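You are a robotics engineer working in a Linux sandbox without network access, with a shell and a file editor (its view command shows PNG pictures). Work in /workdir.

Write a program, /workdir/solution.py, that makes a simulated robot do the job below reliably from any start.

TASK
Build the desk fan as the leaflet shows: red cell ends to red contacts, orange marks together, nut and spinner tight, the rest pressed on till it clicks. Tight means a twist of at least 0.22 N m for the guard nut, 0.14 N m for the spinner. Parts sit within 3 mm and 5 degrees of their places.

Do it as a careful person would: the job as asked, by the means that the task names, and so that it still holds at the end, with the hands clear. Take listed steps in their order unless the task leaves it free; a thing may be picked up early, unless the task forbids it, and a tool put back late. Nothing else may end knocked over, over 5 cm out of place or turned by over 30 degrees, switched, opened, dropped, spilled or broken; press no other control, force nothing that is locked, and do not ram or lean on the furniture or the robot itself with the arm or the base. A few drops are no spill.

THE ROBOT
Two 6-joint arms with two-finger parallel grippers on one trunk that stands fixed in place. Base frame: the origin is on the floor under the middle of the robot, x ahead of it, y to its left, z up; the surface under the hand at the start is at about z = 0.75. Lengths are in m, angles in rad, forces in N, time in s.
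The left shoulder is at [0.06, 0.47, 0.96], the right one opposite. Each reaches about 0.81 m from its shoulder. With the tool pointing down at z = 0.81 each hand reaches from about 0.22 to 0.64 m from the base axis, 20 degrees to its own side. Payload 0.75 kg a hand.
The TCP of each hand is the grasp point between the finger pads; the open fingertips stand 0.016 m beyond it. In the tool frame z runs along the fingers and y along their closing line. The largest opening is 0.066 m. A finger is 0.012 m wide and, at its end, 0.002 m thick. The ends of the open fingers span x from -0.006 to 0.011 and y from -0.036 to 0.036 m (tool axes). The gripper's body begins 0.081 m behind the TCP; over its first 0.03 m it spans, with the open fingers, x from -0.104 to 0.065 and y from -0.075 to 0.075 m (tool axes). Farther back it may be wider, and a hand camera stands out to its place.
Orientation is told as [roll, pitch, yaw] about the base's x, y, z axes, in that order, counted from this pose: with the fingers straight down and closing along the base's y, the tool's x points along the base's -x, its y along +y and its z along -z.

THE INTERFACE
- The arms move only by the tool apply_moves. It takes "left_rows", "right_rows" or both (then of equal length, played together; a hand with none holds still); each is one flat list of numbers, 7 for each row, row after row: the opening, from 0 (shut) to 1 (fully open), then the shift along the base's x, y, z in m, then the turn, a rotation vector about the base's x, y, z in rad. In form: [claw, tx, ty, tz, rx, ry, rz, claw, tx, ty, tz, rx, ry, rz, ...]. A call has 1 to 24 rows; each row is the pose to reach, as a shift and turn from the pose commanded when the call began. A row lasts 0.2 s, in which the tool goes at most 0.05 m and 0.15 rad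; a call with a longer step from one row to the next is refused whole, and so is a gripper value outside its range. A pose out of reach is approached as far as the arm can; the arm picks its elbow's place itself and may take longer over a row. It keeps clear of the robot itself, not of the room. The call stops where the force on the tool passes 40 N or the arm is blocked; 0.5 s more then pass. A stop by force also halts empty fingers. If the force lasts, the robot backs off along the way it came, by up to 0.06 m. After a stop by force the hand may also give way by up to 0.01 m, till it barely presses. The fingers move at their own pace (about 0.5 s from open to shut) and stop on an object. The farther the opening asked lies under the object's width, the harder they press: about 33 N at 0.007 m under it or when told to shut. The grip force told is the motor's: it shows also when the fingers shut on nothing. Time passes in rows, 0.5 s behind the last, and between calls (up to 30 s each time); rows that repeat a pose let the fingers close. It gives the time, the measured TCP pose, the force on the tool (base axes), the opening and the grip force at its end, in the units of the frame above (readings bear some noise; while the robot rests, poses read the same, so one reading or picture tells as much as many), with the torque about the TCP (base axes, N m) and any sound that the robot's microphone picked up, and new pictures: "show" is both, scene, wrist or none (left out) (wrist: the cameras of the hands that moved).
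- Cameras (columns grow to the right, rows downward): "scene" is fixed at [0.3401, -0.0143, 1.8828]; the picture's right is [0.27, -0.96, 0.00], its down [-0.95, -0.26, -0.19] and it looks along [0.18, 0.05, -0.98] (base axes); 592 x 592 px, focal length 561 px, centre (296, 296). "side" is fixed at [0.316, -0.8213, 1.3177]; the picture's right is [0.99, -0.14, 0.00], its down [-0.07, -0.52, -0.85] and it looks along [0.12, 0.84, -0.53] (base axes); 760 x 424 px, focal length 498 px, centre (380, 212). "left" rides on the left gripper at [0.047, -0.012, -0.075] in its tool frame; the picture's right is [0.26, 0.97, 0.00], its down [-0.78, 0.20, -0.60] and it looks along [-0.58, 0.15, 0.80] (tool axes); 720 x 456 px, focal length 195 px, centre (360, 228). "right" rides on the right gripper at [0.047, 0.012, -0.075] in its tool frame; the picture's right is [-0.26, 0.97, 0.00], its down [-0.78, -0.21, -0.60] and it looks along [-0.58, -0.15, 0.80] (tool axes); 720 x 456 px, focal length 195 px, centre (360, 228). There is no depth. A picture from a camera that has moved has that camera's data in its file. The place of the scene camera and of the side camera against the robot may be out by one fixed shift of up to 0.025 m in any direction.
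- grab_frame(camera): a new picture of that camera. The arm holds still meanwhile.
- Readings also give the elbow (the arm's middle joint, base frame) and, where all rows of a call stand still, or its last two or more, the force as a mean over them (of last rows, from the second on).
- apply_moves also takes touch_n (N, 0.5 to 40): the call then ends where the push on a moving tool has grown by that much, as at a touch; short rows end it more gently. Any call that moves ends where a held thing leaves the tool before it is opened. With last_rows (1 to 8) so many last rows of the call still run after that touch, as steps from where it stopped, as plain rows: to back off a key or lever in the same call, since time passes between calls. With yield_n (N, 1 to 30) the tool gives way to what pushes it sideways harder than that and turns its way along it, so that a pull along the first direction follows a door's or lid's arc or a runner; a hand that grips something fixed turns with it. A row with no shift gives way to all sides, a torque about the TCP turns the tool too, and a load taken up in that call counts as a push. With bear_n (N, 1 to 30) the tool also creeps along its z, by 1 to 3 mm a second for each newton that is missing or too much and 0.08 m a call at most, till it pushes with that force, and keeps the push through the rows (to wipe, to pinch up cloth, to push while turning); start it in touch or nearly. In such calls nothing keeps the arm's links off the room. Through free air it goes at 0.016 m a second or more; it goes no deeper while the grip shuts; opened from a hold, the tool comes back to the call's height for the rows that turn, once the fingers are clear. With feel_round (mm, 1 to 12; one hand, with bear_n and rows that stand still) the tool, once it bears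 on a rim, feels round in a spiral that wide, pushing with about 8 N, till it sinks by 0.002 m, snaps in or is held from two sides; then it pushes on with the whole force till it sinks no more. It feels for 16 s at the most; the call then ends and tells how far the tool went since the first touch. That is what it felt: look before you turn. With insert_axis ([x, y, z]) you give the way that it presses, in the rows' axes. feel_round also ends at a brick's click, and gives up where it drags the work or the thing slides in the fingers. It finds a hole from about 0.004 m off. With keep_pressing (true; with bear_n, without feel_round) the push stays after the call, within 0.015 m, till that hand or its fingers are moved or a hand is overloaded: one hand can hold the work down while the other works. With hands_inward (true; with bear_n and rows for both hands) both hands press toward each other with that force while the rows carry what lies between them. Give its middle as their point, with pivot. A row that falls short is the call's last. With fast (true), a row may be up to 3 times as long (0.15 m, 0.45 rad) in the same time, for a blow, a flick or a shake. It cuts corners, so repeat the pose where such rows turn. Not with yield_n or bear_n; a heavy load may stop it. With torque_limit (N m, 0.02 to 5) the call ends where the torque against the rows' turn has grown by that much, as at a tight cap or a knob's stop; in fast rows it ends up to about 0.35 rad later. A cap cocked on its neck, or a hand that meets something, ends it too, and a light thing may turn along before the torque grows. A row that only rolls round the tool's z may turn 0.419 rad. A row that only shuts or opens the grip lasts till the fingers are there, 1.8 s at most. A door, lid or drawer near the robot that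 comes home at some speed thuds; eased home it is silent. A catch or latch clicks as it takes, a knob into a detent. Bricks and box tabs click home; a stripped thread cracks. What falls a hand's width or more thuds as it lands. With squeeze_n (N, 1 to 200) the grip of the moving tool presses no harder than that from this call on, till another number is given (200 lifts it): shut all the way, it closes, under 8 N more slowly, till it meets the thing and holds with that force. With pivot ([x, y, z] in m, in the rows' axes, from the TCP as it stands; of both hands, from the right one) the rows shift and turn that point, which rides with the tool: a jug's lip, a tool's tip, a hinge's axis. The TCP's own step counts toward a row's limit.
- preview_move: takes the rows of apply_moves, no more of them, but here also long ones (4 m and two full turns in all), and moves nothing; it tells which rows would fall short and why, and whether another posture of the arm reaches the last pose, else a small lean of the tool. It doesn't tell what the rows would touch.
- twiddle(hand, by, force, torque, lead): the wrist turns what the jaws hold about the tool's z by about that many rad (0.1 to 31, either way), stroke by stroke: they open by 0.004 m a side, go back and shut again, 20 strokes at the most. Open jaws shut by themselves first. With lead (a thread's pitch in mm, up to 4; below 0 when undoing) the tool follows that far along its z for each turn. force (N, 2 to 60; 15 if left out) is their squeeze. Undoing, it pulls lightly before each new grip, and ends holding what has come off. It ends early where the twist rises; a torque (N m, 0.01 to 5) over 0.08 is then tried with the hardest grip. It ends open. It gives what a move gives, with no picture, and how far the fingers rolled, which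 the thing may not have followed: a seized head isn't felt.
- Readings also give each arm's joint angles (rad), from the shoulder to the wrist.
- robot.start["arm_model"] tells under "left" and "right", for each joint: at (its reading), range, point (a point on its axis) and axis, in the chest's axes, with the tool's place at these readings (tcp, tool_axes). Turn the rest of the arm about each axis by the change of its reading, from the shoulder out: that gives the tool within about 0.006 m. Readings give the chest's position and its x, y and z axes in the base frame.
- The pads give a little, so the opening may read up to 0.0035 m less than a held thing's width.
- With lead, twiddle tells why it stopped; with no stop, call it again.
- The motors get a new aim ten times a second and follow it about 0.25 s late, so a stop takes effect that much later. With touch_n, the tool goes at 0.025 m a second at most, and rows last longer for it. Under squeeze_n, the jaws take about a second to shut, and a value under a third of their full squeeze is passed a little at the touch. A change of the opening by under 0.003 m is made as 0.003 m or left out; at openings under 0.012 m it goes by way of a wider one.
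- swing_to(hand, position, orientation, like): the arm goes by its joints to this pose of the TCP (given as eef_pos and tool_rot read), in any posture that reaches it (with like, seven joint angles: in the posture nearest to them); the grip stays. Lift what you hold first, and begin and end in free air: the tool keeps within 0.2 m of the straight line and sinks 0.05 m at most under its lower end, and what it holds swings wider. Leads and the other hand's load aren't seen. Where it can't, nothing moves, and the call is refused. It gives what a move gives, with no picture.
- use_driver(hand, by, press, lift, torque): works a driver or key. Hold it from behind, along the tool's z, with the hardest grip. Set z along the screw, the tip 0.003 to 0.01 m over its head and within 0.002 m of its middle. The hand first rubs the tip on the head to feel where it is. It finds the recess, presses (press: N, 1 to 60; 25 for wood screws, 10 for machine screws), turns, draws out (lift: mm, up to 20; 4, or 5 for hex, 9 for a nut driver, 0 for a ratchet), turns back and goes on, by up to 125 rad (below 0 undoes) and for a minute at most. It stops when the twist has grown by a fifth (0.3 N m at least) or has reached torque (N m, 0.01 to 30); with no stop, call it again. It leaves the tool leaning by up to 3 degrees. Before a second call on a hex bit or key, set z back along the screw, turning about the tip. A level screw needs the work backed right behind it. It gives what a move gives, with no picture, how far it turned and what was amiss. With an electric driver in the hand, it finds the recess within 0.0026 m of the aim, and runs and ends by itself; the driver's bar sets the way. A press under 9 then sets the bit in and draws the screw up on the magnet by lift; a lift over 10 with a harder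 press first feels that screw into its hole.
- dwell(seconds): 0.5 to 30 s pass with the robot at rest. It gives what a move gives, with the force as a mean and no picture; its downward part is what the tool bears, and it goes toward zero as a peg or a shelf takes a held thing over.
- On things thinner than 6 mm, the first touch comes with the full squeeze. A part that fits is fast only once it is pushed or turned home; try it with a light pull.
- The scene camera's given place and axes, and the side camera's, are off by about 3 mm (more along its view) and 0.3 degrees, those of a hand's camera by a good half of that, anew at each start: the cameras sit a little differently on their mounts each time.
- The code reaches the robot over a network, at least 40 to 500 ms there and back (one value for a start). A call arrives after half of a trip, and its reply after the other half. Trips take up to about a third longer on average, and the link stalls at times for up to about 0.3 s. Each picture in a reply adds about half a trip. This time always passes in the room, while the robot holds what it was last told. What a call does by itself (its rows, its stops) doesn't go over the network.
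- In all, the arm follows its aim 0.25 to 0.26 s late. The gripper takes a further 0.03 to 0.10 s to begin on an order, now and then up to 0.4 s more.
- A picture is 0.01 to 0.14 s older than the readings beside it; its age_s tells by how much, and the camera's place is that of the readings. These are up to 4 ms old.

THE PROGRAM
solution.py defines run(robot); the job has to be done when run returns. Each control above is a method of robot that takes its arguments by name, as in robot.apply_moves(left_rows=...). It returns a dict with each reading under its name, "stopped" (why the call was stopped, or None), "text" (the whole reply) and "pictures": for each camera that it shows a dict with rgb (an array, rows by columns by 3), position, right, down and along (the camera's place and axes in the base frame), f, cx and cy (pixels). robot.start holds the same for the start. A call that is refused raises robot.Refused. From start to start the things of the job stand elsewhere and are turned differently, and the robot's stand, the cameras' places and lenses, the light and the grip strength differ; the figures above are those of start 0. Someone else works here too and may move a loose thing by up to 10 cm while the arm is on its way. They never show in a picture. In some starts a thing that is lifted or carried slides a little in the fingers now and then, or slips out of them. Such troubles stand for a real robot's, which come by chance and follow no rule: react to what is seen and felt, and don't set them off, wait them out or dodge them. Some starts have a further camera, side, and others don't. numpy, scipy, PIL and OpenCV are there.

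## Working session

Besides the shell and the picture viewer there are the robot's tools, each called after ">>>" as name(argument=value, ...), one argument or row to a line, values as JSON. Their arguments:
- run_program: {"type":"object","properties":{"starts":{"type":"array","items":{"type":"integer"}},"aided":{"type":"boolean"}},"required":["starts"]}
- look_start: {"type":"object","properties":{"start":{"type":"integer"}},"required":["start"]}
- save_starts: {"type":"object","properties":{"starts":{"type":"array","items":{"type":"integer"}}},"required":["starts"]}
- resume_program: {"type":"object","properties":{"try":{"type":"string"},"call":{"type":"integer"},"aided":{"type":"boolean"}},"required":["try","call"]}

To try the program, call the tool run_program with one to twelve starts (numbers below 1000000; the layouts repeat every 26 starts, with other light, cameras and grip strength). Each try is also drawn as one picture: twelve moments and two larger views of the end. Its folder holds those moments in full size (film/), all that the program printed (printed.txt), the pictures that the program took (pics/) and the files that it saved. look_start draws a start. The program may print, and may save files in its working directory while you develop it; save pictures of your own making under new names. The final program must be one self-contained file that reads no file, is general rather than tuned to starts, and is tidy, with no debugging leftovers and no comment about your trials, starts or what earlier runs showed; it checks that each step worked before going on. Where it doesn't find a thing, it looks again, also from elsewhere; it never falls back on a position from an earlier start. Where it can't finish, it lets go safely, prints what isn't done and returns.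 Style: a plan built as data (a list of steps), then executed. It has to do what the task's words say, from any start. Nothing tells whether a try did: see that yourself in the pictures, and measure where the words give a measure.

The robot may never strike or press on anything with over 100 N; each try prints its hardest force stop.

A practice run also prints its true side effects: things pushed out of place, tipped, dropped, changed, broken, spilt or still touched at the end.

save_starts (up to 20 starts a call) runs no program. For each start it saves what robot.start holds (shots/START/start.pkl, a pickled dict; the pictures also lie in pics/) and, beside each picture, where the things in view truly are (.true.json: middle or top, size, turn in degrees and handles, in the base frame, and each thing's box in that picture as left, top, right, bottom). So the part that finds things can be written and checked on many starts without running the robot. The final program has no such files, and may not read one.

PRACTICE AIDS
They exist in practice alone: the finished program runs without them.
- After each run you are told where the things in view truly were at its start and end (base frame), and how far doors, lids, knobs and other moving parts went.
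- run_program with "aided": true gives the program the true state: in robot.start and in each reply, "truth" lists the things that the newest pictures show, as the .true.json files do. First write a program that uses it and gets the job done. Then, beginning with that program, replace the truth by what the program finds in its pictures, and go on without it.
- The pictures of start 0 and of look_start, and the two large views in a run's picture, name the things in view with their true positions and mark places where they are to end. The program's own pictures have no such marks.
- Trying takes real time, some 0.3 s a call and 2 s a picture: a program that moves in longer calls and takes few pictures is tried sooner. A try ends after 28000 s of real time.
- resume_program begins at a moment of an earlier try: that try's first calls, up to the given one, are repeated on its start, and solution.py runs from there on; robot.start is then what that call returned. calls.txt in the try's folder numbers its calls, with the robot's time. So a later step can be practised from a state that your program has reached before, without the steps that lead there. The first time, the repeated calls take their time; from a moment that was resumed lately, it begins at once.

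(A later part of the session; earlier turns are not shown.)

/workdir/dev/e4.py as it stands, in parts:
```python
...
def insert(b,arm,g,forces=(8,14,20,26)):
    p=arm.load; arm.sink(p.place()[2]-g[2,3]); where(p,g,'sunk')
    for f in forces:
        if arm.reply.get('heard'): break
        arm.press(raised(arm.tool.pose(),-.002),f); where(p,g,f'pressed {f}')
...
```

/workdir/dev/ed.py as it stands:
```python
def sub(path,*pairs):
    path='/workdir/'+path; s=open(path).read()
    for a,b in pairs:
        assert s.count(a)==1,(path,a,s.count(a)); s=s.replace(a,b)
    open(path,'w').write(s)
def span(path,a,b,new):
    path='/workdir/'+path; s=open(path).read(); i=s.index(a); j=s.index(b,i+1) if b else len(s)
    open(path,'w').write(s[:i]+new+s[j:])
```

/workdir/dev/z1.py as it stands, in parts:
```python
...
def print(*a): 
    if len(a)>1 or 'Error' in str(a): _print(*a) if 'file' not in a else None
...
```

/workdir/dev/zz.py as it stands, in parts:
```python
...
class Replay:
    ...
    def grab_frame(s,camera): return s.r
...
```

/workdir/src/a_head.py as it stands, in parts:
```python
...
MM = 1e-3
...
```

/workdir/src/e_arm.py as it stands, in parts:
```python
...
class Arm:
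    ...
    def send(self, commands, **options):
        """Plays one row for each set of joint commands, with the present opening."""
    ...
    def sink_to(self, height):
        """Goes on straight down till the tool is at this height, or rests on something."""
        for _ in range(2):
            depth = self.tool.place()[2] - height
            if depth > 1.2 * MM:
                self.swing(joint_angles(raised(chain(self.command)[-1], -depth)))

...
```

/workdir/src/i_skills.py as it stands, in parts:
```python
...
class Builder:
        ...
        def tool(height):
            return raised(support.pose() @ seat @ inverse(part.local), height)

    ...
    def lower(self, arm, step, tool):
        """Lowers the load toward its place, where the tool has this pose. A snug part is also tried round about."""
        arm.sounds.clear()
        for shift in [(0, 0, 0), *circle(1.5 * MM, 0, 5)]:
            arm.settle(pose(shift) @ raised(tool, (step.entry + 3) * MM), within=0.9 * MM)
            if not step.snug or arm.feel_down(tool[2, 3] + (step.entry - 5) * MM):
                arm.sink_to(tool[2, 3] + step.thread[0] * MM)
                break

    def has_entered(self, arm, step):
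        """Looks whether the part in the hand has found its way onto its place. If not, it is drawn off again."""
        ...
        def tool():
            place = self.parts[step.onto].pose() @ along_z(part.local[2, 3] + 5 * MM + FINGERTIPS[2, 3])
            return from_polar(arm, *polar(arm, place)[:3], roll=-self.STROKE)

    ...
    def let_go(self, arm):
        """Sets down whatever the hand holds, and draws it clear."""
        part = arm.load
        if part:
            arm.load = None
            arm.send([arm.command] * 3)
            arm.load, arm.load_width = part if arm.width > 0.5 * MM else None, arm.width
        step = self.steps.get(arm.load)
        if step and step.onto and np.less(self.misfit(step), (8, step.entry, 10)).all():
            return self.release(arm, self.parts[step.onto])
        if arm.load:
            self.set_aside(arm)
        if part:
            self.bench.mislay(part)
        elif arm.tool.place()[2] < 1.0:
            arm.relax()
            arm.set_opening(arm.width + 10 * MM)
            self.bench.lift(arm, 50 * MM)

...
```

```bash
cd /workdir && cat src/e_arm.py
```

```text
# ---------------------------------------------------------------- the arms

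LINKS = (0.0, 0.3059, 0.3, 0.0, 0.0, 0.2)
AXES = np.eye(3)[[2, 1, 1, 2, 1, 2]]
ROLL = np.eye(6)[5] * DEG
JOINTS_FROM = np.array([-2.9, -1.5, 0.25, -1.2, 0.2, -2.8])
JOINTS_TO = np.array([2.9, 1.39, 2.7, 1.2, 2.12, 2.8])


def chain(angles):
    """The frames at the end of each link, counted from the shoulder."""
    frames = [np.eye(4)]
    for axis, angle, link in zip(AXES, angles, LINKS):
        step = pose(turn=axis * angle)
        step[:3, 3] = step[:3, 2] * link
        frames.append(frames[-1] @ step)
    return frames


def joint_angles(tools):
    """The angles that give these poses of the tool, counted from the shoulder, or come nearest to them."""
    upper, fore = LINKS[1:3]
    x, y, z, place = np.moveaxis(tools[..., :3, :], -1, 0)
    wrist = place - LINKS[5] * z
    waist = heading(wrist)
    elbow = np.arccos(np.clip((length(wrist) ** 2 - upper ** 2 - fore ** 2) / (2 * upper * fore), -1, 1))
    lift = (np.arctan2(length(wrist[..., :2]), wrist[..., 2])
            - np.arctan2(fore * np.sin(elbow), upper + fore * np.cos(elbow)))
    aside = np.stack([-np.sin(waist), np.cos(waist), 0 * waist], -1)
    along = np.cross(aside, UP) * np.sin(lift + elbow)[..., None] + UP * np.cos(lift + elbow)[..., None]
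    twist = np.arctan2((z * aside).sum(-1), (z * np.cross(aside, along)).sum(-1))
    bend = np.arccos(np.clip((z * along).sum(-1), -1, 1))
    roll = np.arctan2((y * along).sum(-1), -(x * along).sum(-1))
    return np.stack([waist, lift, elbow, twist, bend, roll], -1)


def levers_of(angles):
    """How far the elbow, the wrist and the tool stand out from the joint before each."""
    return np.take(LINKS, [1, 2, 5]) * np.sin(np.cumsum(angles[[1, 2, 4]]))


def sag_of(angles):
    """How far each joint hangs beyond its command under the arm's weight."""
    upper, fore, hand = levers_of(angles)
    return np.array([0, 2.6 * (upper + fore) + 0.5 * hand - 0.15, 0.42 + 0.6 * hand, 0, 1.6 * hand, 0]) * DEG


def play_of(angles):
    """How far each joint's command has to lead to overcome its friction."""
    return np.array([0.14, 0.28 + 1.17 * levers_of(angles)[:2].sum(), 0.42, 0.2, 0.28, 0.15]) * DEG


def give_of(angles):
    """How far each joint's command has to lead for the tool to press straight down with 1 N."""
    upper, fore, hand = levers_of(angles)
    return np.array([0, 0.3 * (upper + fore + hand), 0.27 * (fore + hand), 0, 1.5 * hand, 0]) * DEG


def rows_between(start, end):
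    """Joint commands from behind `start` up to `end`, near enough to each other to make one row each."""
    step = difference(chain(start)[-1], chain(end)[-1])
    bending = abs(end[2] - start[2]) / (0.11 * max(min(end[2], start[2]), 0.15))
    turn = max(length(step[3:]), abs(end[5] - start[5]))
    return list(np.linspace(start, end, 2 + int(max(length(step[:3]) / 0.045, turn / 0.14, bending)))[1:])


class Joints(Body):
    """The links of an arm. Its six unknown numbers are the errors of the joints' readings."""

    def __init__(self, belief, parent):
        super().__init__(belief, parent, pose(), np.array([0.7, 0.7, 0.7, 2, 2, 2]) * DEG)
        self.angles, self.errors = np.zeros(6), np.zeros(6)

    def nudge(self, change):
        self.errors = self.errors + change
        self.local = chain(self.angles + self.errors)[-1]

    def own_jacobian(self):
        frames = self.parent.pose() @ np.array(chain(self.angles + self.errors)[:-1])
        axes = np.einsum("nij,nj->ni", frames[:, :3, :3], AXES)
        return np.c_[np.cross(frames[:, :3, 3], axes), axes].T


class Arm:
    """One arm. Poses given to it and taken from it are true poses in the room, as far as they are known.

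    handicap: what speaks against its working on the fan, where a washed-out camera can't tell the parts apart.
    """

    SLACK = spread(0.4, 0.15)

    def __init__(self, robot, belief, hand):
        self.robot, self.hand = robot, hand
        self.side = 1 if hand == "left" else -1
        self.senses = np.where(AXES[:, 2], -self.side, 1)
        self.shoulder = np.add(robot.start["arm_model"][hand]["point"][1], robot.start["chest position"])
        self.stand = Body(belief, None, pose(self.shoulder), spread(8, 0.4))
        self.joints = Joints(belief, self.stand)
        self.tool = Body(belief, self.joints, pose(), self.SLACK)
        self.opening = FULL_OPENING
        self.load, self.load_width = None, 0.0
        self.sounds = []
        self.note(robot.start)
        self.mount = inverse(self.tool.pose()) @ View.told_pose(robot.start["pictures"][hand])
        self.camera = Body(belief, self.tool, self.mount, spread(2.2, 0.2))
        self.first_view = View(robot.start["pictures"][hand], self.camera)
        self.handicap = 12 * self.first_view.glare()
        self.last_look = self.tool.pose()
        self.command = self.joints.angles - sag_of(self.joints.angles)
        self.trim = np.zeros(6)

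    def note(self, reply):
        self.reply = reply
        self.sounds += re.findall("snap|click|pop|crack", str(reply.get("heard")))
        self.width = reply[self.hand + "_gripper_width"]
        turn = Rotation.from_euler("xyz", reply[self.hand + "_tool_rot"]).as_matrix()
        self.note_pose(pose(reply[self.hand + "_eef_pos"], turn) @ about_y(np.pi))

    def moved_by(self, reply, command):
        """Takes note of a move's outcome. Tells whether it ran to its end."""
        self.note(reply)
        self.command = self.joints.angles if reply["stopped"] else command
        if self.load and (self.width < self.load_width - 4 * MM or "left the tool" in str(reply["stopped"])):
            self.load_width = 0.0
            raise Trouble(f"the {self.load.name} slipped in the {self.hand} hand")
        return not reply["stopped"]

    def note_pose(self, told):
        self.joints.angles = joint_angles(pose(-self.shoulder) @ told)
        self.joints.nudge(0)

    def angles_for(self, goal):
        """What the joints read when the tool is truly at the goal."""
        return joint_angles(inverse(self.stand.pose()) @ goal @ inverse(self.tool.local)) - self.joints.errors

    def strain(self, goals):
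        """How awkward these poses are for the arm; infinite where it can't work."""
        angles = self.angles_for(raised(goals, 20 * MM))
        _, _, elbow, twist, bend, roll = np.moveaxis(abs(angles), -1, 0)
        strain = (5 * ramp(elbow, 1, 0.2) ** 2 + twist ** 2 + 1.5 * ramp(bend, 0.6, 0.2) ** 2 + 0.1 * roll ** 2
                  + 2 * ramp(roll, 2, 3) + 1.5 * np.arccos(np.clip(-goals[..., 2, 2], -1, 1)))
        over_table = (goals[..., 2, :3] @ HAND_CORNERS.T).min(-1) + goals[..., 2, 3] - TABLE
        fits = ((angles > JOINTS_FROM) & (angles < JOINTS_TO)).all(-1) & (over_table > 5 * MM)
        return np.where(fits, strain + 2 * ramp(over_table, 9 * MM, 5 * MM), np.inf)

    def rest_command(self, angles):
        """The command under which the joints rest at these angles."""
        return angles - sag_of(angles) + self.trim

    def swing(self, command):
        """Gives the command as an absolute pose where the robot allows it, since that is more exact than rows are."""
        frame = pose(self.shoulder) @ chain(command)[-1] @ about_y(np.pi)
        try:
            reply = self.robot.swing_to(hand=self.hand, position=frame[:3, 3].tolist(),
                                        orientation=Rotation.from_matrix(frame[:3, :3]).as_euler("xyz").tolist(),
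                                        like=np.insert(command * self.senses, 2, 0).tolist())
        except self.robot.Refused:
            return self.send(rows_between(self.command, command) + [command])
        return self.moved_by(reply, command)

    def swing_joints(self, angles):
        return self.swing(self.rest_command(angles) + np.sign(angles - self.joints.angles) * play_of(angles))

    def send(self, commands, **options):
        """Plays one row for each set of joint commands, with the present opening."""
        for first in range(0, len(commands), 24):
            start, batch = chain(self.command)[-1], commands[first:first + 24]
            rows = [(self.opening / FULL_OPENING, *difference(start, chain(command)[-1])) for command in batch]
            reply = self.robot.apply_moves(**{self.hand + "_rows": np.ravel(rows).round(7).tolist()}, **options)
            if not self.moved_by(reply, batch[-1]):
                return False
        return True

    def steer(self, waypoints, **options):
        """Moves through these joint angles, with each joint's command leading by its play."""
        angles, commands = self.joints.angles, [self.command]
        lead = self.command - self.rest_command(angles)
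        for wanted in waypoints:
            play = play_of(wanted)
            lead = np.clip(np.clip(lead, -play, play) + 5 * (wanted - angles), -play, play)
            commands += rows_between(commands[-1], self.rest_command(wanted) + lead)
            angles = wanted
        return self.send(commands[1:], **options)

    def follow(self, goals, **options):
        return self.steer([self.angles_for(goal) for goal in goals], **options)

    def settle(self, goal, within=2.5 * MM):
        """Comes down on the goal with every joint sliding the way that it will go on, so that no play is left."""
        wanted = self.angles_for(goal)
        onward = self.angles_for(raised(goal, -5 * MM)) - wanted
        way = np.where(onward < 0, -1, 1)
        stride = way * np.maximum(abs(onward), np.array([0.2, 0.7, 0.6, 0.4, 0.5, 0.3]) * DEG)
        lead = way * play_of(wanted)
        for _ in range(3):
            self.swing_joints(wanted - 2 * stride)
            self.swing(self.rest_command(wanted - stride) + lead)
            self.trim = np.clip(self.trim + 0.8 * (wanted - stride - self.joints.angles), -DEG, DEG)
            self.swing(self.rest_command(wanted) + lead)
            if length(self.tool.place()[:2] - goal[:2, 3]) < within:
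                break

    def sink_to(self, height):
        """Goes on straight down till the tool is at this height, or rests on something."""
        for _ in range(2):
            depth = self.tool.place()[2] - height
            if depth > 1.2 * MM:
                self.swing(joint_angles(raised(chain(self.command)[-1], -depth)))

    def feel_down(self, height):
        """Goes on down with a light push only, twisting to and fro if held up. Tells whether it got to this height."""
        self.swing(joint_angles(raised(chain(self.command)[-1], height - self.tool.place()[2])))
        if self.tool.place()[2] > height + MM:
            pushing = self.command + 2 * give_of(self.command)
            self.send([pushing + roll * ROLL for roll in (0, 8, 16, 8, 0, -8, -16, -8, 0, 0)])
        return self.tool.place()[2] < height + MM

    def bear(self, force):
        """Presses straight down with the force where the tool stands, keeping the wrist's twist."""
        angles = self.joints.angles
        self.swing(np.r_[(self.rest_command(angles) + (force + 3) * give_of(angles))[:5], self.command[5]])

    def points_down(self):
        return angle_between(self.tool.pose()[:3, 2], -UP) < 12 * DEG

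    def push(self):
        return self.reply[self.hand + "_force"][2]

    def clicked(self):
        return self.sounds[-1:] in (["snap"], ["click"])

    def press(self, goal, force):
        """Aims at the goal and beyond it, so as to press straight down with the force."""
        wanted = self.angles_for(goal)
        end = self.rest_command(wanted) + (force + 3) * give_of(wanted)
        return self.send([*np.linspace(self.command, end, 6)[1:], end])

    def relax(self):
        """Takes all push off the tool where it stands."""
        return self.send(np.linspace(self.command, self.rest_command(self.joints.angles), 4)[1:])

    def set_opening(self, opening, **options):
        self.opening = min(opening, FULL_OPENING)
        return self.send([self.command], **options)

    def view(self):
        """A picture of the hand's camera, with the gripper left out."""
        picture = self.robot.grab_frame(camera=self.hand)["pictures"][self.hand]
        self.note_pose(View.told_pose(picture) @ inverse(self.mount))
        view = View(picture, self.camera)
        step = difference(self.last_look, self.tool.pose())
        kept = 0.95 * np.exp(-length(step[:3]) / 0.15 - length(step[3:]))
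        self.tool.nudge((kept - 1) * difference(pose(), self.tool.local))
        self.tool.scale_doubt(kept)
        self.last_look = self.tool.pose()
        self.tool.loosen(self.last_look, self.SLACK * np.sqrt(1 - kept ** 2))
        view.open = self.window(self.width)
        return view

    def window(self, opening):
        """A mask of the pixels that the gripper leaves free at this opening."""
        fingers = [(piece + [0, opening / 2, 0]) * [1, side, 1] for side in (-1, 1) for piece in FINGER_PIECES]
        view = self.first_view
        return view.open * view.outside(moved(self.tool.pose(), piece) for piece in [RAIL, *fingers])

    def sees_patch(self, shape, holds):
        """For each hold on a part, the share of its patch that the camera shows."""
        pixels = self.first_view.project(placed(self.tool.pose() @ np.linalg.inv(holds), shape.sign))
        hidden = np.array([shape.hides(shape.sign, eye) for eye in (holds @ self.mount)[:, :3, 3]])
        return (View.sample(self.window(shape.grip.width * MM), pixels) * ~hidden).mean(1)

    def clouds(self):
        """Clouds of points whose hulls hold the upper arm, the forearm and the hand."""
        joints = [moved(self.stand.pose(), frame[:3, 3]) for frame in chain(self.joints.angles)[1:4]]
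        ball = 55 * MM * np.vstack([circle(1, 0, 8), UP, -UP])
        return [*(np.vstack([start + ball, end + ball]) for start, end in zip(joints, joints[1:])),
                moved(self.tool.pose(), gripper_cloud(self.width))]


class Fingers:
    """The open fingers of an arm, in the guise of a part: their edges tell how its camera sits."""

    def __init__(self, arm):
        edges = [(FINGER_EDGES + [0, arm.width / 2, 0]) * [1, side, 1] for side in (-1, 1)]
        self.shape = Shape([(0, -200), (1, -200), (0, -201)], rings=[], grip=None, lines=np.vstack(edges) / MM)
        self.pose, self.jacobian = arm.tool.pose, arm.tool.jacobian
```

```bash
cd /workdir && dev/S 056_start219 'first cell' | tr '|' '\n' | cut -c1-150; for r in 056_start208 056_start217 055_start201 053_start188; do dev/S $r 'second cell' | tr '|' '\n' | cut -c1-150; done
```

```text
## 056_start219: 76 == first cell t=135

## 056_start208: 163 == second cell t=356

## 056_start217: 132 == second cell t=269

## 055_start201: 121 == second cell t=210

## 053_start188: 134 == second cell t=266
```

```bash
cd /workdir && cat dev/S; awk '/== first cell/,/== second cell/' runs/056_start219/log.txt | tail -32 | sed 's/, /,/g; s/\[[0-9.]*s\]//' | cut -c1-170
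```

```text
#!/bin/bash
# S run[_startN] [pattern] : summary lines
case $1 in *_*) g=$1;; *) g="$1*";; esac
for d in $(ls -d /workdir/runs/$g); do echo; echo -n "## ${d##*/}: "; grep '  @ ' $d/log.txt | grep -E "${2:-.}" | grep -v 'refit base None' | sed 's/  @ //; s/  */ /g; s/\[ /[/g; s/ \]/]/g; s/\.0)/)/g' | cut -c1-${W:-160} | tr '\n' '|' | sed 's/|\([0-9]* ==\)/\n\1/g'; done
106 t=181.0  l=(4,[24.0,2.4,-1.8,51.4,-0.8,-0.6,0.1]) -> p=[295.6,2.6,813.3] F=[2.6,-6.2,-7.2] Mz=0.02 w=24.0 g=0.0  
107 t=183.5  l=(1,[66.0,0.0,0.0,0.0,0.0,0.0,0.0]) -> p=[296.5,2.0,814.1] F=[2.8,-6.2,1.3] Mz=-0.03 w=65.6 g=0.2  
108 t=183.5 grab_frame camera=left ->  
  #   tool moved [0.2 0.1 0.3 0.  0.  0.1]
  # refit cell1 0.8 129 [ 0.  -0.   0.1 -0.1  0.3 -0.1] vs truth 
  @ 108 inspect cell1 [ 0.1 -0.2  0.8] err  []
  @ 108 tamp
  # look 108 base:79 cell1:80 lid:75 column:53 pod:42 deep:65 cap:70
109 t=185.6  l=(4,[66.0,-2.1,1.7,-3.4,0.5,-0.6,0.2]) -> p=[295.9,4.0,814.0] F=[8.9,-14.8,-5.9] Mz=0.02 w=65.6 g=0.1  
110 t=185.6 grab_frame camera=left ->  
  #   tool moved [ 0.4 -0.2 -0.   0.1  0.  -0. ]
  # refit cell1 0.78 129 [ 0.   0.  -0.1  0.1 -0.3 -0. ] vs truth 
  @ 110 inspect cell1 [ 0.1 -0.3  0.5] err  []
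  # look 110 base:79 cell1:78 lid:76 column:55 pod:41 deep:66 cap:65
111 t=187.3  l=(1,[7.0,0.0,0.0,0.0,0.0,0.0,0.0]) -> p=[295.5,5.0,813.9] F=[-0.3,1.4,-5.2] Mz=0.03 w=7.2 g=0.0  
112 t=188.2 swing_to  -> p=[305.5,1.1,812.4] F=[-7.0,11.9,2.8] Mz=0.03 w=7.2 g=0.0  
113 t=189.2 swing_to  -> p=[300.4,1.7,802.8] F=[0.5,-1.3,4.0] Mz=-0.03 w=7.2 g=0.1  
114 t=190.1 swing_to  -> p=[295.6,3.6,793.0] F=[0.2,-1.6,4.4] Mz=-0.05 w=7.2 g=0.1  
  # settled [-0.5 -0.1 -0.5 -0.1  0.   0.1]
115 t=190.9 swing_to  -> p=[295.6,3.2,790.0] F=[0.2,-0.8,5.5] Mz=-0.04 w=7.2 g=0.0  
116 t=192.8  l=(6,[7.0,-2.9,8.2,-18.1,1.9,0.9,0.3]) -> p=[295.8,3.1,789.1] F=[-3.7,8.3,19.5] Mz=-0.03 w=7.6 g=1.6  
117 t=194.7  l=(6,[7.0,-2.6,5.0,-11.2,1.2,0.6,0.0]) -> p=[295.9,3.1,788.9] F=[-2.8,3.7,30.3] Mz=0.05 w=7.6 g=1.6  
118 t=196.0  l=(3,[7.0,8.8,-16.5,38.4,-4.3,-2.2,-0.2]) -> p=[295.8,3.0,789.2] F=[0.7,-1.4,1.2] Mz=-0.03 w=8.0 g=2.2  
119 t=197.3  l=(3,[7.0,1.9,-2.0,36.4,-0.9,-0.5,0.1]) -> p=[296.5,2.7,813.5] F=[1.3,-2.0,-7.8] Mz=0.07 w=7.2 g=0.0  
120 t=199.0  l=(1,[66.0,0.0,0.0,0.0,0.0,0.0,0.0]) -> p=[296.0,2.5,813.8] F=[-1.4,2.6,-0.8] Mz=-0.02 w=66.0 g=0.1  
121 t=199.0 grab_frame camera=left ->  
  #   tool moved [ 0.1  0.1 -0.   0.1  0.  -0. ]
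  # refit cell1 0.78 129 [ 0.   0.  -0.1  0.1 -0.2 -0. ] vs truth 
  @ 121 inspect cell1 [ 0.1 -0.3  0.4] err  []
  # look 121 base:80 cell1:77 lid:78 column:52 pod:40 deep:65 cap:67
122 t=200.6 dwell seconds=0.5 ->  
  @ 122 == second cell t=201
```

```bash
cd /workdir && dev/R 056_start219 93 106 | grep -v 'tool moved\|# look' | cut -c1-150; grep -n -i "snap\|heard\|sound" runs/056_start219/calls.txt | head -3; head -3 runs/056_start219/calls.txt | cut -c1-300; ls runs/056_start219 | grep -v '^[bv][0-9]\|^ck'; grep -h "heard" runs/056_start219/log.txt | cut -c1-200 | head -3
```

```text
 # refit cell1 0.74 115 [-0.2 -0. 0.3 0.1 -0.2 -0.2] vs truth 
 # refit base 0.86 362 [0.5 0. 0.1 0. 0. 0.3] vs truth 
94 swing_to -> p=[303.6,2.2,813.6] F=[-6.5,14,1.9] Mz=0.01 w=16.8 g=32.5 
95 swing_to -> p=[297.3,2.8,804] F=[1.7,-1.7,4.2] Mz=0.0 w=16.8 g=33.4 
96 swing_to -> p=[293.3,4.1,794] F=[-2.8,4,2.6] Mz=-0.01 w=16.8 g=32.8 
 # settled [-0.6 -0. -1.3 0.1 0.1 -0.1]
97 swing_to -> p=[294,4.4,780.6] F=[-3,7.5,9.1] Mz=0.02 w=16.8 g=33.0 
98 swing_to -> p=[294.1,4.1,776.7] F=[-0.9,2.9,9.5] Mz=-0.05 w=16.8 g=33.5 
 # refit cell1 0.71 116 [0.2 0.1 -0. -0.2 0.4 0.3] vs truth 
 @ 99 laid [0.8 0.1 0.8]
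100 l=(6,[0,-1.9,8.9,-14.9,2.2,1.2,0.2]) -> p=[294.3,3.9,774.8] F=[-0.5,2.3,18.8] Mz=0.0 w=16.8 g=32.8 
101 l=(6,[0,-2.7,5.1,-11.8,1.2,0.6,0]) -> p=[294.2,4,773.4] F=[-6.4,11.2,26.5] Mz=0.02 w=16.8 g=33.6 
102 l=(6,[0,-2.3,4.5,-9.8,1,0.5,0]) -> p=[294,4,772.4] F=[-2.4,3.9,34.9] Mz=-0.06 w=16.8 g=32.9 
 # refit cell1 0.63 107 [0.1 0.1 1.6 0.7 -1.9 0.2] vs truth 
104 l=(3,[0,11.1,-21.5,45.8,-5,-2.5,-0.2]) -> p=[293.8,4,772.7] F=[-2.3,2.7,-2.1] Mz=0.02 w=16.8 g=33.5 
105 l=(1,[24,0,0,0,0,0,0]) -> p=[294.4,3.5,773.8] F=[-0.6,0.8,0] Mz=-0.02 w=24.0 g=0.1 
106 l=(4,[24,2.4,-1.8,51.4,-0.8,-0.6,0.1]) -> p=[295.6,2.6,813.3] F=[2.6,-6.2,-7.2] Mz=0.02 w=24.0 g=0.0 
1 5.3 s apply_moves
2 10.8 s apply_moves
3 12.1 s apply_moves
calls.txt
film
film.png
log.txt
pics
printed.txt
rec.pkl
solution.py
148 t=231.9  l=(6,[0.0,-3.8,12.4,-19.3,3.0,1.4,0.3]) -> p=[319.6, -66.2, 776.8] F=[0.6, -1.8, 15.9] Mz=-0.12 w=16.8 g=33.0 {'heard': 'snap'} [4.1s]
183 t=276.5  l=(1,[56.0,0.0,0.0,0.0,0.0,0.0,0.0]) -> p=[307.2, -29.7, 802.3] F=[8.3, -11.6, -1.5] Mz=-0.14 w=56.0 g=0.0 {'heard': 'snap'} [1.6s]
210 t=311.9  l=(6,[0.0,-3.1,8.7,-21.9,2.3,0.9,0.4]) -> p=[262.9, -47.7, 803.7] F=[-3.8, 10.6, 19.1] Mz=-0.09 w=20.4 g=33.0 {'heard': 'snap'} [4.6s]
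```

```bash
cd /workdir && cat > solution.py <<'E'
def run(robot):
    def show(r):
        print(r.get('heard'), r['left_eef_pos'], r['left_force'], [(a['name'][-4:],a['centre'],a.get('tilt')) for a in r.get('truth',[]) if a['name'] in('desk fan base','battery cell')])
    show(robot.apply_moves(left_rows=[0,0,0,0,0,0,0],show='wrist'))
    for _ in range(3):
        show(robot.apply_moves(left_rows=[0,0,0,.01,0,0,0, 0,0,0,.02,0,0,0],show='wrist'))
    r=robot.grab_frame(camera='left'); print(list(r), r['text'])
E
```

```text
(no output)
```

>>> resume_program(
  try="056_start219",
  call=104,
  aided=true,
)

```text
start 219: the program ran to its end; ended at 183 s after 5 calls; force stops 0; side effects: df pan is still touched; df cell is still touched; picture: runs/057_start219/film.png
truly, at the start (base frame, m): desk fan base middle [0.514, 0.0, 0.763], turned -90.0 degrees; deep guard middle [0.586, 0.173, 0.772], turned -89.0 degrees; propeller middle [0.598, -0.443, 0.761], turned 172.0 degrees; battery cell middle [0.36, 0.225, 0.759], turned 145.0 degrees; battery cell middle [0.385, 0.082, 0.759], turned 117.0 degrees; base lid middle [0.672, 0.375, 0.763], turned -28.0 degrees; speed wheel middle [0.357, 0.322, 0.759], turned -52.0 degrees; column middle [0.638, 0.037, 0.793], turned -108.0 degrees; motor pod middle [0.374, -0.107, 0.8], turned 139.0 degrees; guard nut middle [0.316, -0.226, 0.758], turned -167.0 degrees; spinner middle [0.475, -0.327, 0.758], turned 106.0 degrees; domed guard middle [0.589, -0.203, 0.771], turned -102.0 degrees; hub cap middle [0.525, 0.325, 0.759], turned -171.0 degrees; cell rest middle [0.463, 0.245, 0.754], turned -90.0 degrees; cell rest middle [0.463, 0.14, 0.754], turned -90.0 degrees
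truly, at the end (base frame, m): desk fan base middle [0.302, -0.027, 0.79], turned -160.0 degrees; deep guard middle [0.586, 0.173, 0.772], turned -89.0 degrees; propeller middle [0.598, -0.443, 0.761], turned 172.0 degrees; battery cell middle [0.36, 0.225, 0.759], turned 145.0 degrees; battery cell middle [0.291, 0.003, 0.809], turned -160.0 degrees; base lid middle [0.672, 0.375, 0.763], turned -28.0 degrees; speed wheel middle [0.357, 0.322, 0.759], turned -52.0 degrees; column middle [0.638, 0.037, 0.793], turned -108.0 degrees; motor pod middle [0.413, -0.192, 0.8], turned 119.0 degrees; guard nut middle [0.316, -0.226, 0.758], turned -167.0 degrees; spinner middle [0.475, -0.327, 0.758], turned 106.0 degrees; domed guard middle [0.589, -0.203, 0.771], turned -102.0 degrees; hub cap middle [0.525, 0.325, 0.759], turned -171.0 degrees; cell rest middle [0.463, 0.14, 0.754], turned -90.0 degrees; cell rest middle [0.463, 0.245, 0.754], turned -90.0 degrees
None [0.2942, 0.0039, 0.7729] [-1.4, 2.2, -2.0] [('base', [0.304, -0.034, 0.763], 0), ('cell', [0.36, 0.225, 0.759], 0), ('cell', [0.292, 0.001, 0.764], 0)]
None [0.2925, 0.0077, 0.7784] [1.5, -3.0, -10.4] [('base', [0.302, -0.03, 0.767], 3), ('cell', [0.36, 0.225, 0.759], 0), ('cell', [0.29, 0.004, 0.77], 2)]
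None [0.2925, 0.0081, 0.7978] [1.2, -3.0, -11.2] [('base', [0.302, -0.029, 0.778], 13), ('cell', [0.36, 0.225, 0.759], 0), ('cell', [0.29, 0.005, 0.789], 2)]
None [0.2933, 0.0064, 0.8178] [1.6, -2.8, -10.4] [('base', [0.301, -0.027, 0.79], 24), ('cell', [0.36, 0.225, 0.759], 0), ('cell', [0.291, 0.003, 0.809], 2)]
['stopped', 'text', 'taken', 'truth', 'pictures'] taken
```

```bash
cd /workdir && cat > solution.py <<'E'
def run(robot):
    print(robot.start.get('heard'))
    for _ in range(2):
        r=robot.dwell(seconds=0.5); print(r.get('heard'), r['left_eef_pos'], r['left_force'])
E
for r in 056_start208 056_start217 055_start201 053_start188; do echo $r; awk '/== second cell/,/== lid/' runs/$r/log.txt | grep -B6 -A8 '@.*laid' | grep -v '#\|grab' | sed 's/, /,/g; s/\[[0-9.]*s\]//; s/t=[0-9.]* //; s/=([0-9]*,\[\([0-9.]*\)[^)]*)/ \1/; s/Mz.*w=/w=/' | cut -c1-110; done
```

```text
056_start208
182 swing_to  -> p=[338.6,-64.3,783.3] F=[1.2,-2.7,7.4] w=16.8 g=33.6  
183 swing_to  -> p=[338.6,-64.3,780.0] F=[-2.6,4.8,8.6] w=16.8 g=32.8  
  @ 184 laid [ 0.5 -0.2  1. ]
185  l 0.0 -> p=[338.2,-64.2,776.7] F=[-0.8,2.5,15.9] w=16.8 g=33.2  
186  l 0.0 -> p=[337.8,-64.0,775.0] F=[-1.1,3.3,24.1] w=16.9 g=33.3  
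187  l 0.0 -> p=[337.2,-63.7,773.1] F=[-1.1,1.9,26.9] w=16.8 g=33.1  
  @ 188 refit cell2 0.73 108 [-0.   0.5  3.6  1.2 -6.5  0.1] vs truth 
056_start217
150 swing_to  -> p=[322.7,-55.8,779.0] F=[-1.2,2.5,10.6] w=16.8 g=29.1  
151 swing_to  -> p=[322.7,-55.9,774.7] F=[-0.2,-1.1,8.2] w=16.8 g=28.8  
  @ 152 laid [1.  0.2 0.8]
153  l 0.0 -> p=[322.7,-55.8,772.3] F=[-3.0,5.2,18.0] w=16.8 g=29.6  
154  l 0.0 -> p=[322.5,-55.9,770.5] F=[8.0,-14.7,29.9] w=16.8 g=29.2  
155  l 0.0 -> p=[322.3,-55.8,770.9] F=[1.5,-5.1,2.4] w=16.8 g=29.1 {'stopped': 'stopped in row 6 (left hand): 
055_start201
140 swing_to  -> p=[281.1,14.5,779.6] F=[1.0,-0.9,8.8] w=16.8 g=32.7  
141 swing_to  -> p=[281.1,14.2,775.5] F=[-0.8,-0.7,8.7] w=16.8 g=33.5  
  @ 142 laid [0.9 0.4 1.3]
143  l 0.0 -> p=[281.2,14.6,773.7] F=[-2.5,4.6,18.6] w=16.8 g=33.3  
144  l 0.0 -> p=[281.4,14.7,772.2] F=[0.7,0.9,25.8] w=16.8 g=32.5  
145  l 0.0 -> p=[281.4,14.7,771.5] F=[5.1,-5.9,35.5] w=16.8 g=33.5  
053_start188
159 swing_to  -> p=[319.3,-56.9,779.4] F=[0.6,-3.7,9.1] w=16.9 g=33.1  
160 swing_to  -> p=[319.7,-57.0,775.6] F=[0.5,-2.6,9.5] w=16.9 g=33.6  
  @ 161 laid [0.9 0.5 0.4]
162  l 0.0 -> p=[319.5,-56.9,772.9] F=[-5.7,12.1,17.7] w=16.9 g=33.2  
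163  l 0.0 -> p=[319.3,-56.8,770.6] F=[-6.7,18.5,26.9] w=16.9 g=32.6  
164  l 0.0 -> p=[319.2,-56.7,770.8] F=[-6.4,14.5,0.5] w=16.9 g=33.0 {'stopped': 'stopped in row 5 (left hand):
```

>>> resume_program(
  try="056_start219",
  call=98,
  aided=true,
)

```text
start 219: the program ran to its end; ended at 172 s after 2 calls; force stops 0; side effects: df cell is still touched; picture: runs/058_start219/film.png
truly, at the start (base frame, m): desk fan base middle [0.514, 0.0, 0.763], turned -90.0 degrees; deep guard middle [0.586, 0.173, 0.772], turned -89.0 degrees; propeller middle [0.598, -0.443, 0.761], turned 172.0 degrees; battery cell middle [0.36, 0.225, 0.759], turned 145.0 degrees; battery cell middle [0.385, 0.082, 0.759], turned 117.0 degrees; base lid middle [0.672, 0.375, 0.763], turned -28.0 degrees; speed wheel middle [0.357, 0.322, 0.759], turned -52.0 degrees; column middle [0.638, 0.037, 0.793], turned -108.0 degrees; motor pod middle [0.374, -0.107, 0.8], turned 139.0 degrees; guard nut middle [0.316, -0.226, 0.758], turned -167.0 degrees; spinner middle [0.475, -0.327, 0.758], turned 106.0 degrees; domed guard middle [0.589, -0.203, 0.771], turned -102.0 degrees; hub cap middle [0.525, 0.325, 0.759], turned -171.0 degrees; cell rest middle [0.463, 0.245, 0.754], turned -90.0 degrees; cell rest middle [0.463, 0.14, 0.754], turned -90.0 degrees
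truly, at the end (base frame, m): desk fan base middle [0.304, -0.034, 0.763], turned -160.0 degrees; deep guard middle [0.586, 0.173, 0.772], turned -89.0 degrees; propeller middle [0.598, -0.443, 0.761], turned 172.0 degrees; battery cell middle [0.36, 0.225, 0.759], turned 145.0 degrees; battery cell middle [0.292, 0.001, 0.765], turned -160.0 degrees; base lid middle [0.672, 0.375, 0.763], turned -28.0 degrees; speed wheel middle [0.357, 0.322, 0.759], turned -52.0 degrees; column middle [0.638, 0.037, 0.793], turned -108.0 degrees; motor pod middle [0.413, -0.192, 0.8], turned 119.0 degrees; guard nut middle [0.316, -0.226, 0.758], turned -167.0 degrees; spinner middle [0.475, -0.327, 0.758], turned 106.0 degrees; domed guard middle [0.589, -0.203, 0.771], turned -102.0 degrees; hub cap middle [0.525, 0.325, 0.759], turned -171.0 degrees; cell rest middle [0.463, 0.14, 0.754], turned -90.0 degrees; cell rest middle [0.463, 0.245, 0.754], turned -90.0 degrees
None
snap [0.2941, 0.004, 0.7764] [-1.5, 3.7, 8.5]
None [0.2941, 0.0039, 0.7763] [-0.8, 4.3, 8.4]
```

```bash
cd /workdir && python - <<'E'
import sys; sys.path.insert(0,'dev')
from ed import *
sub('src/e_arm.py',("""    def set_opening(self, opening, **options):""","""    def pause(self):
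        return self.send([self.command] * 3)

    def set_opening(self, opening, **options):"""))
sub('src/i_skills.py',("            arm.send([arm.command] * 3)\n","            arm.pause()\n"),
("""                arm.sink_to(tool[2, 3] + step.thread[0] * MM)
                break
""","""                arm.sink_to(tool[2, 3] + step.thread[0] * MM)
                break
        arm.pause()  # A click that comes while a picture is taken would not be told.
"""))
E
cat src/a_head.py src/d_belief.py src/h_plan.py
```

```text
"""Builds the desk fan of the leaflet with two arms.

The parts are found in the scene camera's picture. From then on one Kalman
filter keeps the poses of the parts and the errors of arms and cameras, fed by
the edges of the parts in every picture. PLAN, at the end, lists the steps.
"""
import copy
import re
from dataclasses import dataclass
from typing import Callable

import cv2
import numpy as np
from scipy.optimize import linear_sum_assignment
from scipy.spatial.transform import Rotation

MM = 1e-3
DEG = np.pi / 180
TABLE = 0.75
UP = np.array([0.0, 0.0, 1.0])
FULL_OPENING = 66 * MM


class Trouble(Exception):
    """A step did not go as planned."""


# ---------------------------------------------------------------- geometry

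def pose(shift=(0, 0, 0), turn=(0, 0, 0)):
    """A 4 x 4 pose from a shift and a rotation vector or matrix."""
    turn = np.asarray(turn, float)
    result = np.eye(4)
    result[:3, :3] = turn if turn.ndim == 2 else cv2.Rodrigues(turn)[0]
    result[:3, 3] = shift
    return result


def about_x(angle):
    return pose(turn=(angle, 0, 0))


def about_y(angle):
    return pose(turn=(0, angle, 0))


def about_z(angle):
    return pose(turn=(0, 0, angle))


def spins(step):
    """Turns all round z, `step` degrees apart."""
    return np.array([about_z(angle * DEG) for angle in range(0, 360, step)])


def along_z(distance):
    return pose((0, 0, distance))


def raised(frame, height):
    return along_z(height) @ frame


def inverse(frame):
    return pose(-frame[:3, :3].T @ frame[:3, 3], frame[:3, :3].T)


def moved(frame, points):
    return np.asarray(points) @ frame[:3, :3].T + frame[:3, 3]


def placed(frames, points):
    """The points as moved by each of several poses."""
    return points @ frames[:, :3, :3].transpose(0, 2, 1) + frames[:, None, :3, 3]


def difference(start, end):
    """Shift and rotation vector from one pose to another, in base axes."""
    turn = Rotation.from_matrix(end[:3, :3] @ start[:3, :3].T).as_rotvec()
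    return np.r_[end[:3, 3] - start[:3, 3], turn]


def adjoint(frame):
    """Maps a small motion in a frame's own axes to a twist in its parent's."""
    result = np.zeros((6, 6))
    result[:3, :3] = result[3:, 3:] = frame[:3, :3]
    result[:3, 3:] = np.cross(frame[:3, 3], frame[:3, :3].T).T
    return result


def spread(shift_mm, turn_deg):
    """Six standard deviations, each half given as one number or as three."""
    return np.r_[np.ones(3) * shift_mm * MM, np.ones(3) * turn_deg * DEG]


def length(vectors):
    return np.linalg.norm(vectors, axis=-1)


def heading(vectors):
    return np.arctan2(vectors[..., 1], vectors[..., 0])


def angle_between(first, second):
    return np.arctan2(length(np.cross(first, second)), np.dot(first, second))


def circle(radius, z, count, x=0.0, y=0.0):
    angle = np.linspace(0, 2 * np.pi, count, endpoint=False)
    return np.c_[x + radius * np.cos(angle), y + radius * np.sin(angle), np.full(count, z)]


def ramp(value, low, high):
    """0 at `low`, 1 at `high`, a straight line between."""
    return np.clip((value - low) / (high - low), 0, 1)
# ---------------------------------------------------------------- what is believed about the room

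class Belief:
    """A Kalman filter over the poses of a tree of bodies, six numbers for each."""

    def __init__(self):
        self.bodies = []
        self.covariance = np.zeros((0, 0))
        self.random = np.random.default_rng(0)

    def add(self, body, doubt):
        self.bodies.append(body)
        self.covariance = np.pad(self.covariance, (0, 6))
        self.covariance[-6:, -6:] = np.diag(doubt ** 2)
        return slice(len(self.covariance) - 6, len(self.covariance))

    def nudge(self, change):
        for body in self.bodies:
            body.nudge(change[body.slot])

    def saved(self):
        return self.covariance.copy(), [dict(vars(body)) for body in self.bodies]

    def restore(self, saved):
        self.covariance = saved[0].copy()
        for body, values in zip(self.bodies, saved[1]):
            vars(body).update(values)

    def search(self, outlines):
        """The likely change of state that lays the outlines best on the picture, found by random trial."""
        view = outlines[0].view
        pixels, normals, flows = zip(*(outline.project() for outline in outlines))
        values, vectors = np.linalg.eigh(self.covariance)
        root = vectors * np.sqrt(np.maximum(values, 0))
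        camera = view.camera.jacobian()
        flow = np.vstack([f @ ((o.part.jacobian() - camera) @ root) for o, f in zip(outlines, flows)])
        some = self.random.permutation(len(flow))[:500]
        pixels, normals, flow = np.vstack(pixels)[some], np.vstack(normals)[some], flow[some].reshape(-1, len(root))
        axes = np.linalg.eigh(flow.T @ flow)[1][:, -6:]
        flow = np.float32(flow @ axes)
        sizes = np.sqrt(2 * (flow ** 2).mean(0)) + 1e-6
        if sizes.max() < 0.7:
            return np.zeros(len(root))
        trials = 1.3 * self.random.normal(size=(4000 if sizes.max() > 4 else 1000, 6))
        for blur in [b for b in (5, 3.5, 2.5) if b < sizes.max()] + [1.8, 1.3, 1, 1]:
            fit = view.edginess(np.float32(pixels) + (np.float32(trials) @ flow.T).reshape(len(trials), -1, 2),
                                normals, blur).mean(1)
            best = trials[np.argsort((trials ** 2).sum(1) * 0.002 / blur - fit)[:40]]
            trials = np.repeat(best, 20, 0)
            trials[1:] += self.random.normal(size=trials[1:].shape) * np.minimum(0.5 * blur / sizes, 0.5)
        return root @ axes @ best[0]

    def absorb(self, outlines, search=True, least=0.25):
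        """Corrects the state by the picture. Outlines that agree less than `least` have no say."""
        outlines = [outline for outline in outlines if len(outline.points) >= 12]
        if not outlines:
            return
        change = self.search(outlines) if search else np.zeros(len(self.covariance))
        self.nudge(change)
        size = len(change)
        for reach in (3, 2.5, 2, 1.5, 1.5):
            if reach == 2:
                outlines = [outline for outline in outlines if agreement([outline])[0] > least]
            matrix, vector = np.zeros((size, size)), np.zeros(size)
            for outline in outlines:
                jacobian = outline.part.jacobian() - outline.view.camera.jacobian()
                own_matrix, own_vector = outline.match(reach)
                matrix += jacobian.T @ own_matrix @ jacobian
                vector += jacobian.T @ own_vector
            covariance = np.linalg.solve(np.eye(size) + self.covariance @ matrix, self.covariance)
            step = covariance @ (vector + matrix @ change) - change
            self.nudge(step)
            change += step
        self.covariance = (covariance + covariance.T) / 2


class Body:
    """A frame whose pose in its parent (None: the room) is only known so well."""

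    def __init__(self, belief, parent, local, doubt):
        self.belief, self.parent, self.local = belief, parent, local
        self.slot = belief.add(self, doubt)

    def pose(self):
        return self.parent.pose() @ self.local if self.parent else self.local

    def place(self):
        return self.pose()[:3, 3]

    def nudge(self, change):
        self.local = self.local @ pose(change[:3], change[3:])

    def own_jacobian(self):
        return adjoint(self.pose())

    def jacobian(self):
        """The body's twist in the room for each number of the state."""
        result = self.parent.jacobian() if self.parent else np.zeros((6, len(self.belief.covariance)))
        result[:, self.slot] = self.own_jacobian()
        return result

    def loosen(self, frame, doubt):
        """Allows for an unseen motion with these standard deviations in the axes of `frame`."""
        root = adjoint(inverse(self.pose()) @ frame) * doubt
        self.belief.covariance[self.slot, self.slot] += root @ root.T

    def scale_doubt(self, factor):
        self.belief.covariance[self.slot] *= factor
        self.belief.covariance[:, self.slot] *= factor

    def put(self, parent, local):
        """Sets the body exactly here, whatever was believed before."""
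        self.parent, self.local = parent, local
        self.scale_doubt(0)

    def attach(self, parent):
        """Makes the body ride with another from where it is now."""
        frame = self.pose()
        mapping = np.eye(len(self.belief.covariance))
        mapping[self.slot] = adjoint(inverse(frame)) @ (self.jacobian() - (parent.jacobian() if parent else 0))
        self.belief.covariance = mapping @ self.belief.covariance @ mapping.T
        self.parent, self.local = parent, inverse(parent.pose()) @ frame if parent else frame


class Part(Body):
    """A part of the fan. Its parent is the hand that holds it, the part that it sits on, or None."""

    def __init__(self, belief, name, shape):
        super().__init__(belief, None, pose(), spread(0, 0))
        self.name, self.shape = name, shape
        self.grip = shape.grip
        self.known = self.strayed = False

    def middle(self):
        return moved(self.pose(), self.shape.middle * UP)

    def cloud(self):
        return moved(self.pose(), self.shape.cloud)

    def tilt(self):
        return angle_between(self.pose()[:3, 2], UP)

    def stands(self):
        return self.tilt() < 3 * DEG and self.place()[2] < TABLE + 3 * MM

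    def rides_on(self, other):
        return self is other or isinstance(self.parent, Part) and self.parent.rides_on(other)

    def lose(self):
        self.put(None, self.pose())
        self.known, self.strayed = False, True

    def loosen(self, frame, doubt):
        super().loosen(frame, doubt)
        if self.shape.period == 1:
            spin = self.slot.stop - 1
            self.belief.covariance[spin] = self.belief.covariance[:, spin] = 0
# ---------------------------------------------------------------- choosing arm, grip and way

TILTS = (0, 8, 16, 24, 32, 40, 48, 54, 59, 64)
RELAY = 6.0


def has_fallen(part):
    return part.shape.small and part.shape is not CELL and part.tilt() > 15 * DEG


def holds_on(part):
    """The poses of the tool in a part's frame that hold it, and what is to be said against each."""
    grip = part.grip
    if part.shape is CELL:
        holds = np.vstack([grip.holds(range(42, 139, 8), depth) for depth in (4.5, 1.5)])
        return holds, np.repeat([0, 1.5], len(holds) // 2) + 2 * abs(holds[:, 2, 2])
    holds = grip.holds(range(0, 181, 9) if has_fallen(part) else TILTS)
    return holds, 0.7 * (holds[:, 2, 2] > -np.cos(12 * DEG))


def on_map(chart, points):
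    """The chart's values under the points."""
    cells = np.clip((points[..., :2] - MAP[0, 0]) / GRID + 0.5, 0, np.array(chart.shape) - 1).astype(int)
    return chart[cells[..., 0], cells[..., 1]]


def depth_in(mask):
    return cv2.distanceTransform(np.uint8(mask), cv2.DIST_L2, 5) * GRID


@dataclass
class Carry:
    """One arm takes the part in a hold and brings it to a goal: its last one, on the fan, or one on the table."""
    arm: Arm
    hold: np.ndarray
    goal: np.ndarray
    last: bool
    cost: float


class Planner:
    """Weighs the ways to handle one part."""

    def __init__(self, bench, part):
        self.bench, self.part = bench, part
        self.holds, self.hold_costs = holds_on(part)

    def hindrance(self, tools, width):
        """What speaks against the gripper coming down to these poses: all that is near, and earlier mishaps."""
        cloud = gripper_cloud(width * MM)
        room = np.min([self.bench.room(cloud, raised(tools, height), self.bench.group(self.part))
                       for height in (0, 0.02, 0.05)], axis=0)
        points = placed(tools, cloud)
        hand = points[:, -len(HAND_CLOUD):]
        over_table = points[..., 2].min(1) + 2 * MM - TABLE
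        overhang = (on_map(depth_in(self.bench.foreign), hand) * (hand[..., 2] < TABLE + 0.13)).max(1)
        cost = 4 * ramp(room, 14 * MM, 0) ** 2 + 2 * ramp(over_table, 4 * MM, 0) + 3 * ramp(overhang, 0.02, 0.06)
        for mishap in self.bench.mishaps:
            apart = tools - mishap
            cost += 3 * ramp(length(length(apart[:, :3, :3])), 0.9, 0.2) * (length(apart[:, :3, 3]) < 0.1)
        return np.where(np.minimum(room, over_table) > 0.5 * MM, cost, np.inf)

    def weighed(self, tools, costs, width=None, count=300):
        """The costs with the hindrance added; only the `count` cheapest different poses are kept."""
        order = np.argsort(costs, axis=None)[:np.isfinite(costs).sum()]
        result = np.full(costs.size, np.inf)
        if len(order):
            tools = tools.reshape(-1, 4, 4)[order]
            _, first, same = np.unique((tools.reshape(-1, 16) @ np.sqrt(np.arange(2, 18))).round(6), True, True)
            extra, kept = np.full(len(first), np.inf), np.argsort(first)[:count]
            extra[kept] = self.hindrance(tools[first[kept]], self.part.grip.width + 5 if width is None else width)
            result[order] = costs.ravel()[order] + extra[same]
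        return result.reshape(costs.shape)

    def taking(self, arm):
        """The cost of taking the part in each hold. The lid's mark should stay in sight."""
        tools = self.part.pose() @ self.holds
        unseen = ramp(arm.sees_patch(LID, self.holds), 1, 0.5) if self.part.shape is LID else 0
        return self.weighed(tools, arm.strain(tools) + self.hold_costs + RELAY * unseen, count=600)

    def stations(self, site, keep_off):
        """Poses on free spots of the table where the part can be set down, and their costs."""
        shape = self.part.shape
        spots = np.stack(np.meshgrid(np.arange(0.29, 0.7, 0.025), np.arange(-0.45, 0.46, 0.025)), -1).reshape(-1, 2)
        room = on_map(depth_in(1 - self.bench.foreign), spots) + 0.01
        for other in self.bench.known(but=self.bench.group(self.part)):
            tall = ramp(other.cloud()[:, 2].max() - TABLE, 0.04, 0.1)
            spread_out = length(other.cloud()[:, :2] - other.middle()[:2]).max()
            room = np.minimum(room, length(spots - other.middle()[:2]) - spread_out - 0.06 * tall)
        room -= shape.extent if shape is CELL else shape.radius
        reaches = np.array([length(spots - arm.shoulder[:2]) for arm in self.bench.arms])
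        costs = (2 * ramp(room, 0.08, 0.02) ** 2 + 2 * length(spots - self.part.middle()[:2]) + length(spots - site)
                 + 2 * ramp(reaches.min(0), 0.52, 0.6) + ramp(spots[:, 0] - shape.radius, 0.3, 0.22)
                 + np.where((room > 0.015) & (length(spots - site) > keep_off + 0.01), 0, np.inf))
        for mishap in self.bench.mishaps:
            costs += 3 * ramp(length(spots - mishap[:2, 3]), 0.08, 0.03)
        order = np.argsort(costs)
        at_each_reach = (order[np.unique(np.clip(reach[order], 0.5, 0.74) // 0.02, True)[1]] for reach in reaches)
        best = np.unique(np.concatenate([order[:10], *at_each_reach]))
        ways = [(tilt * DEG, direction * DEG, cost)
                for tilt, cost in self.tilts().items() for direction in range(0, 360, 20)]
        return (np.array([shape.resting(*spot, *way[:2]) for spot in spots[best] for way in ways]),
                np.add.outer(costs[best], [way[2] for way in ways]).ravel())

    def tilts(self):
        """The tilts (degrees) at which the part may be let go, and their costs. A squat one rights itself a little."""
        if not has_fallen(self.part):
            return {90 if self.part.shape is CELL else 0: 0}
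        return {0: 0, 18: 1.5, 90: 12, 99: 13, 108: 16} if self.part.shape.top < 20 * MM else {0: 0, 90: 12}

    def direct(self, goals, goal_costs=0.0, last=True):
        """The cheapest Carry to one of the goals."""
        carries = []
        for arm in self.bench.arms:
            taking = self.taking(arm) + last * arm.handicap
            usable = np.isfinite(taking) | (np.arange(len(taking)) == 0)
            tools = goals[:, None] @ self.holds[usable]
            costs = self.weighed(tools, taking[usable] + arm.strain(tools) + np.reshape(goal_costs, (-1, 1)))
            goal, hold = np.unravel_index(costs.argmin(), costs.shape)
            carries.append(Carry(arm, self.holds[usable][hold], goals[goal], last, costs.min()))
        return min(carries, key=lambda carry: carry.cost)

    def toward(self, goals, site, keep_off):
        """The first Carry on the cheapest way to one of the goals, with up to two changes of grip.

        A part that has fallen over is first stood up on the table.
        """
        stations, station_costs = self.stations(site, keep_off)
        if has_fallen(self.part):
            return self.direct(stations, station_costs, last=False)
        direct = self.direct(goals)
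        if direct.cost < RELAY:
            return direct
        tools = goals[:, None] @ self.holds
        strains = np.array([arm.strain(stations[:, None] @ self.holds) for arm in self.bench.arms])
        in_hand = np.array([self.weighed(tools, arm.strain(tools), count=400).min(0) + arm.handicap
                            for arm in self.bench.arms])
        for _ in range(2):
            onward = (strains + (in_hand + self.hold_costs)[:, None]).min((0, 2)) + station_costs + RELAY
            in_hand = np.minimum(in_hand, (strains + onward[:, None]).min(1))
        return min(direct, self.direct(stations, onward, last=False), key=lambda carry: carry.cost)

    def reaching(self, holds, width):
        """The arm and the hold, out of these, that suit best for work on the part where it is."""
        tools = self.part.pose() @ holds
        costs = np.array([self.weighed(tools, arm.strain(tools), width) + arm.handicap
                          + 2 * length(arm.tool.place() - self.part.place()) for arm in self.bench.arms])
        if np.isinf(costs.min()):
            raise Trouble(f"no arm reaches the {self.part.name}")
        arm, hold = np.unravel_index(costs.argmin(), costs.shape)
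        return self.bench.arms[arm], holds[hold]
```

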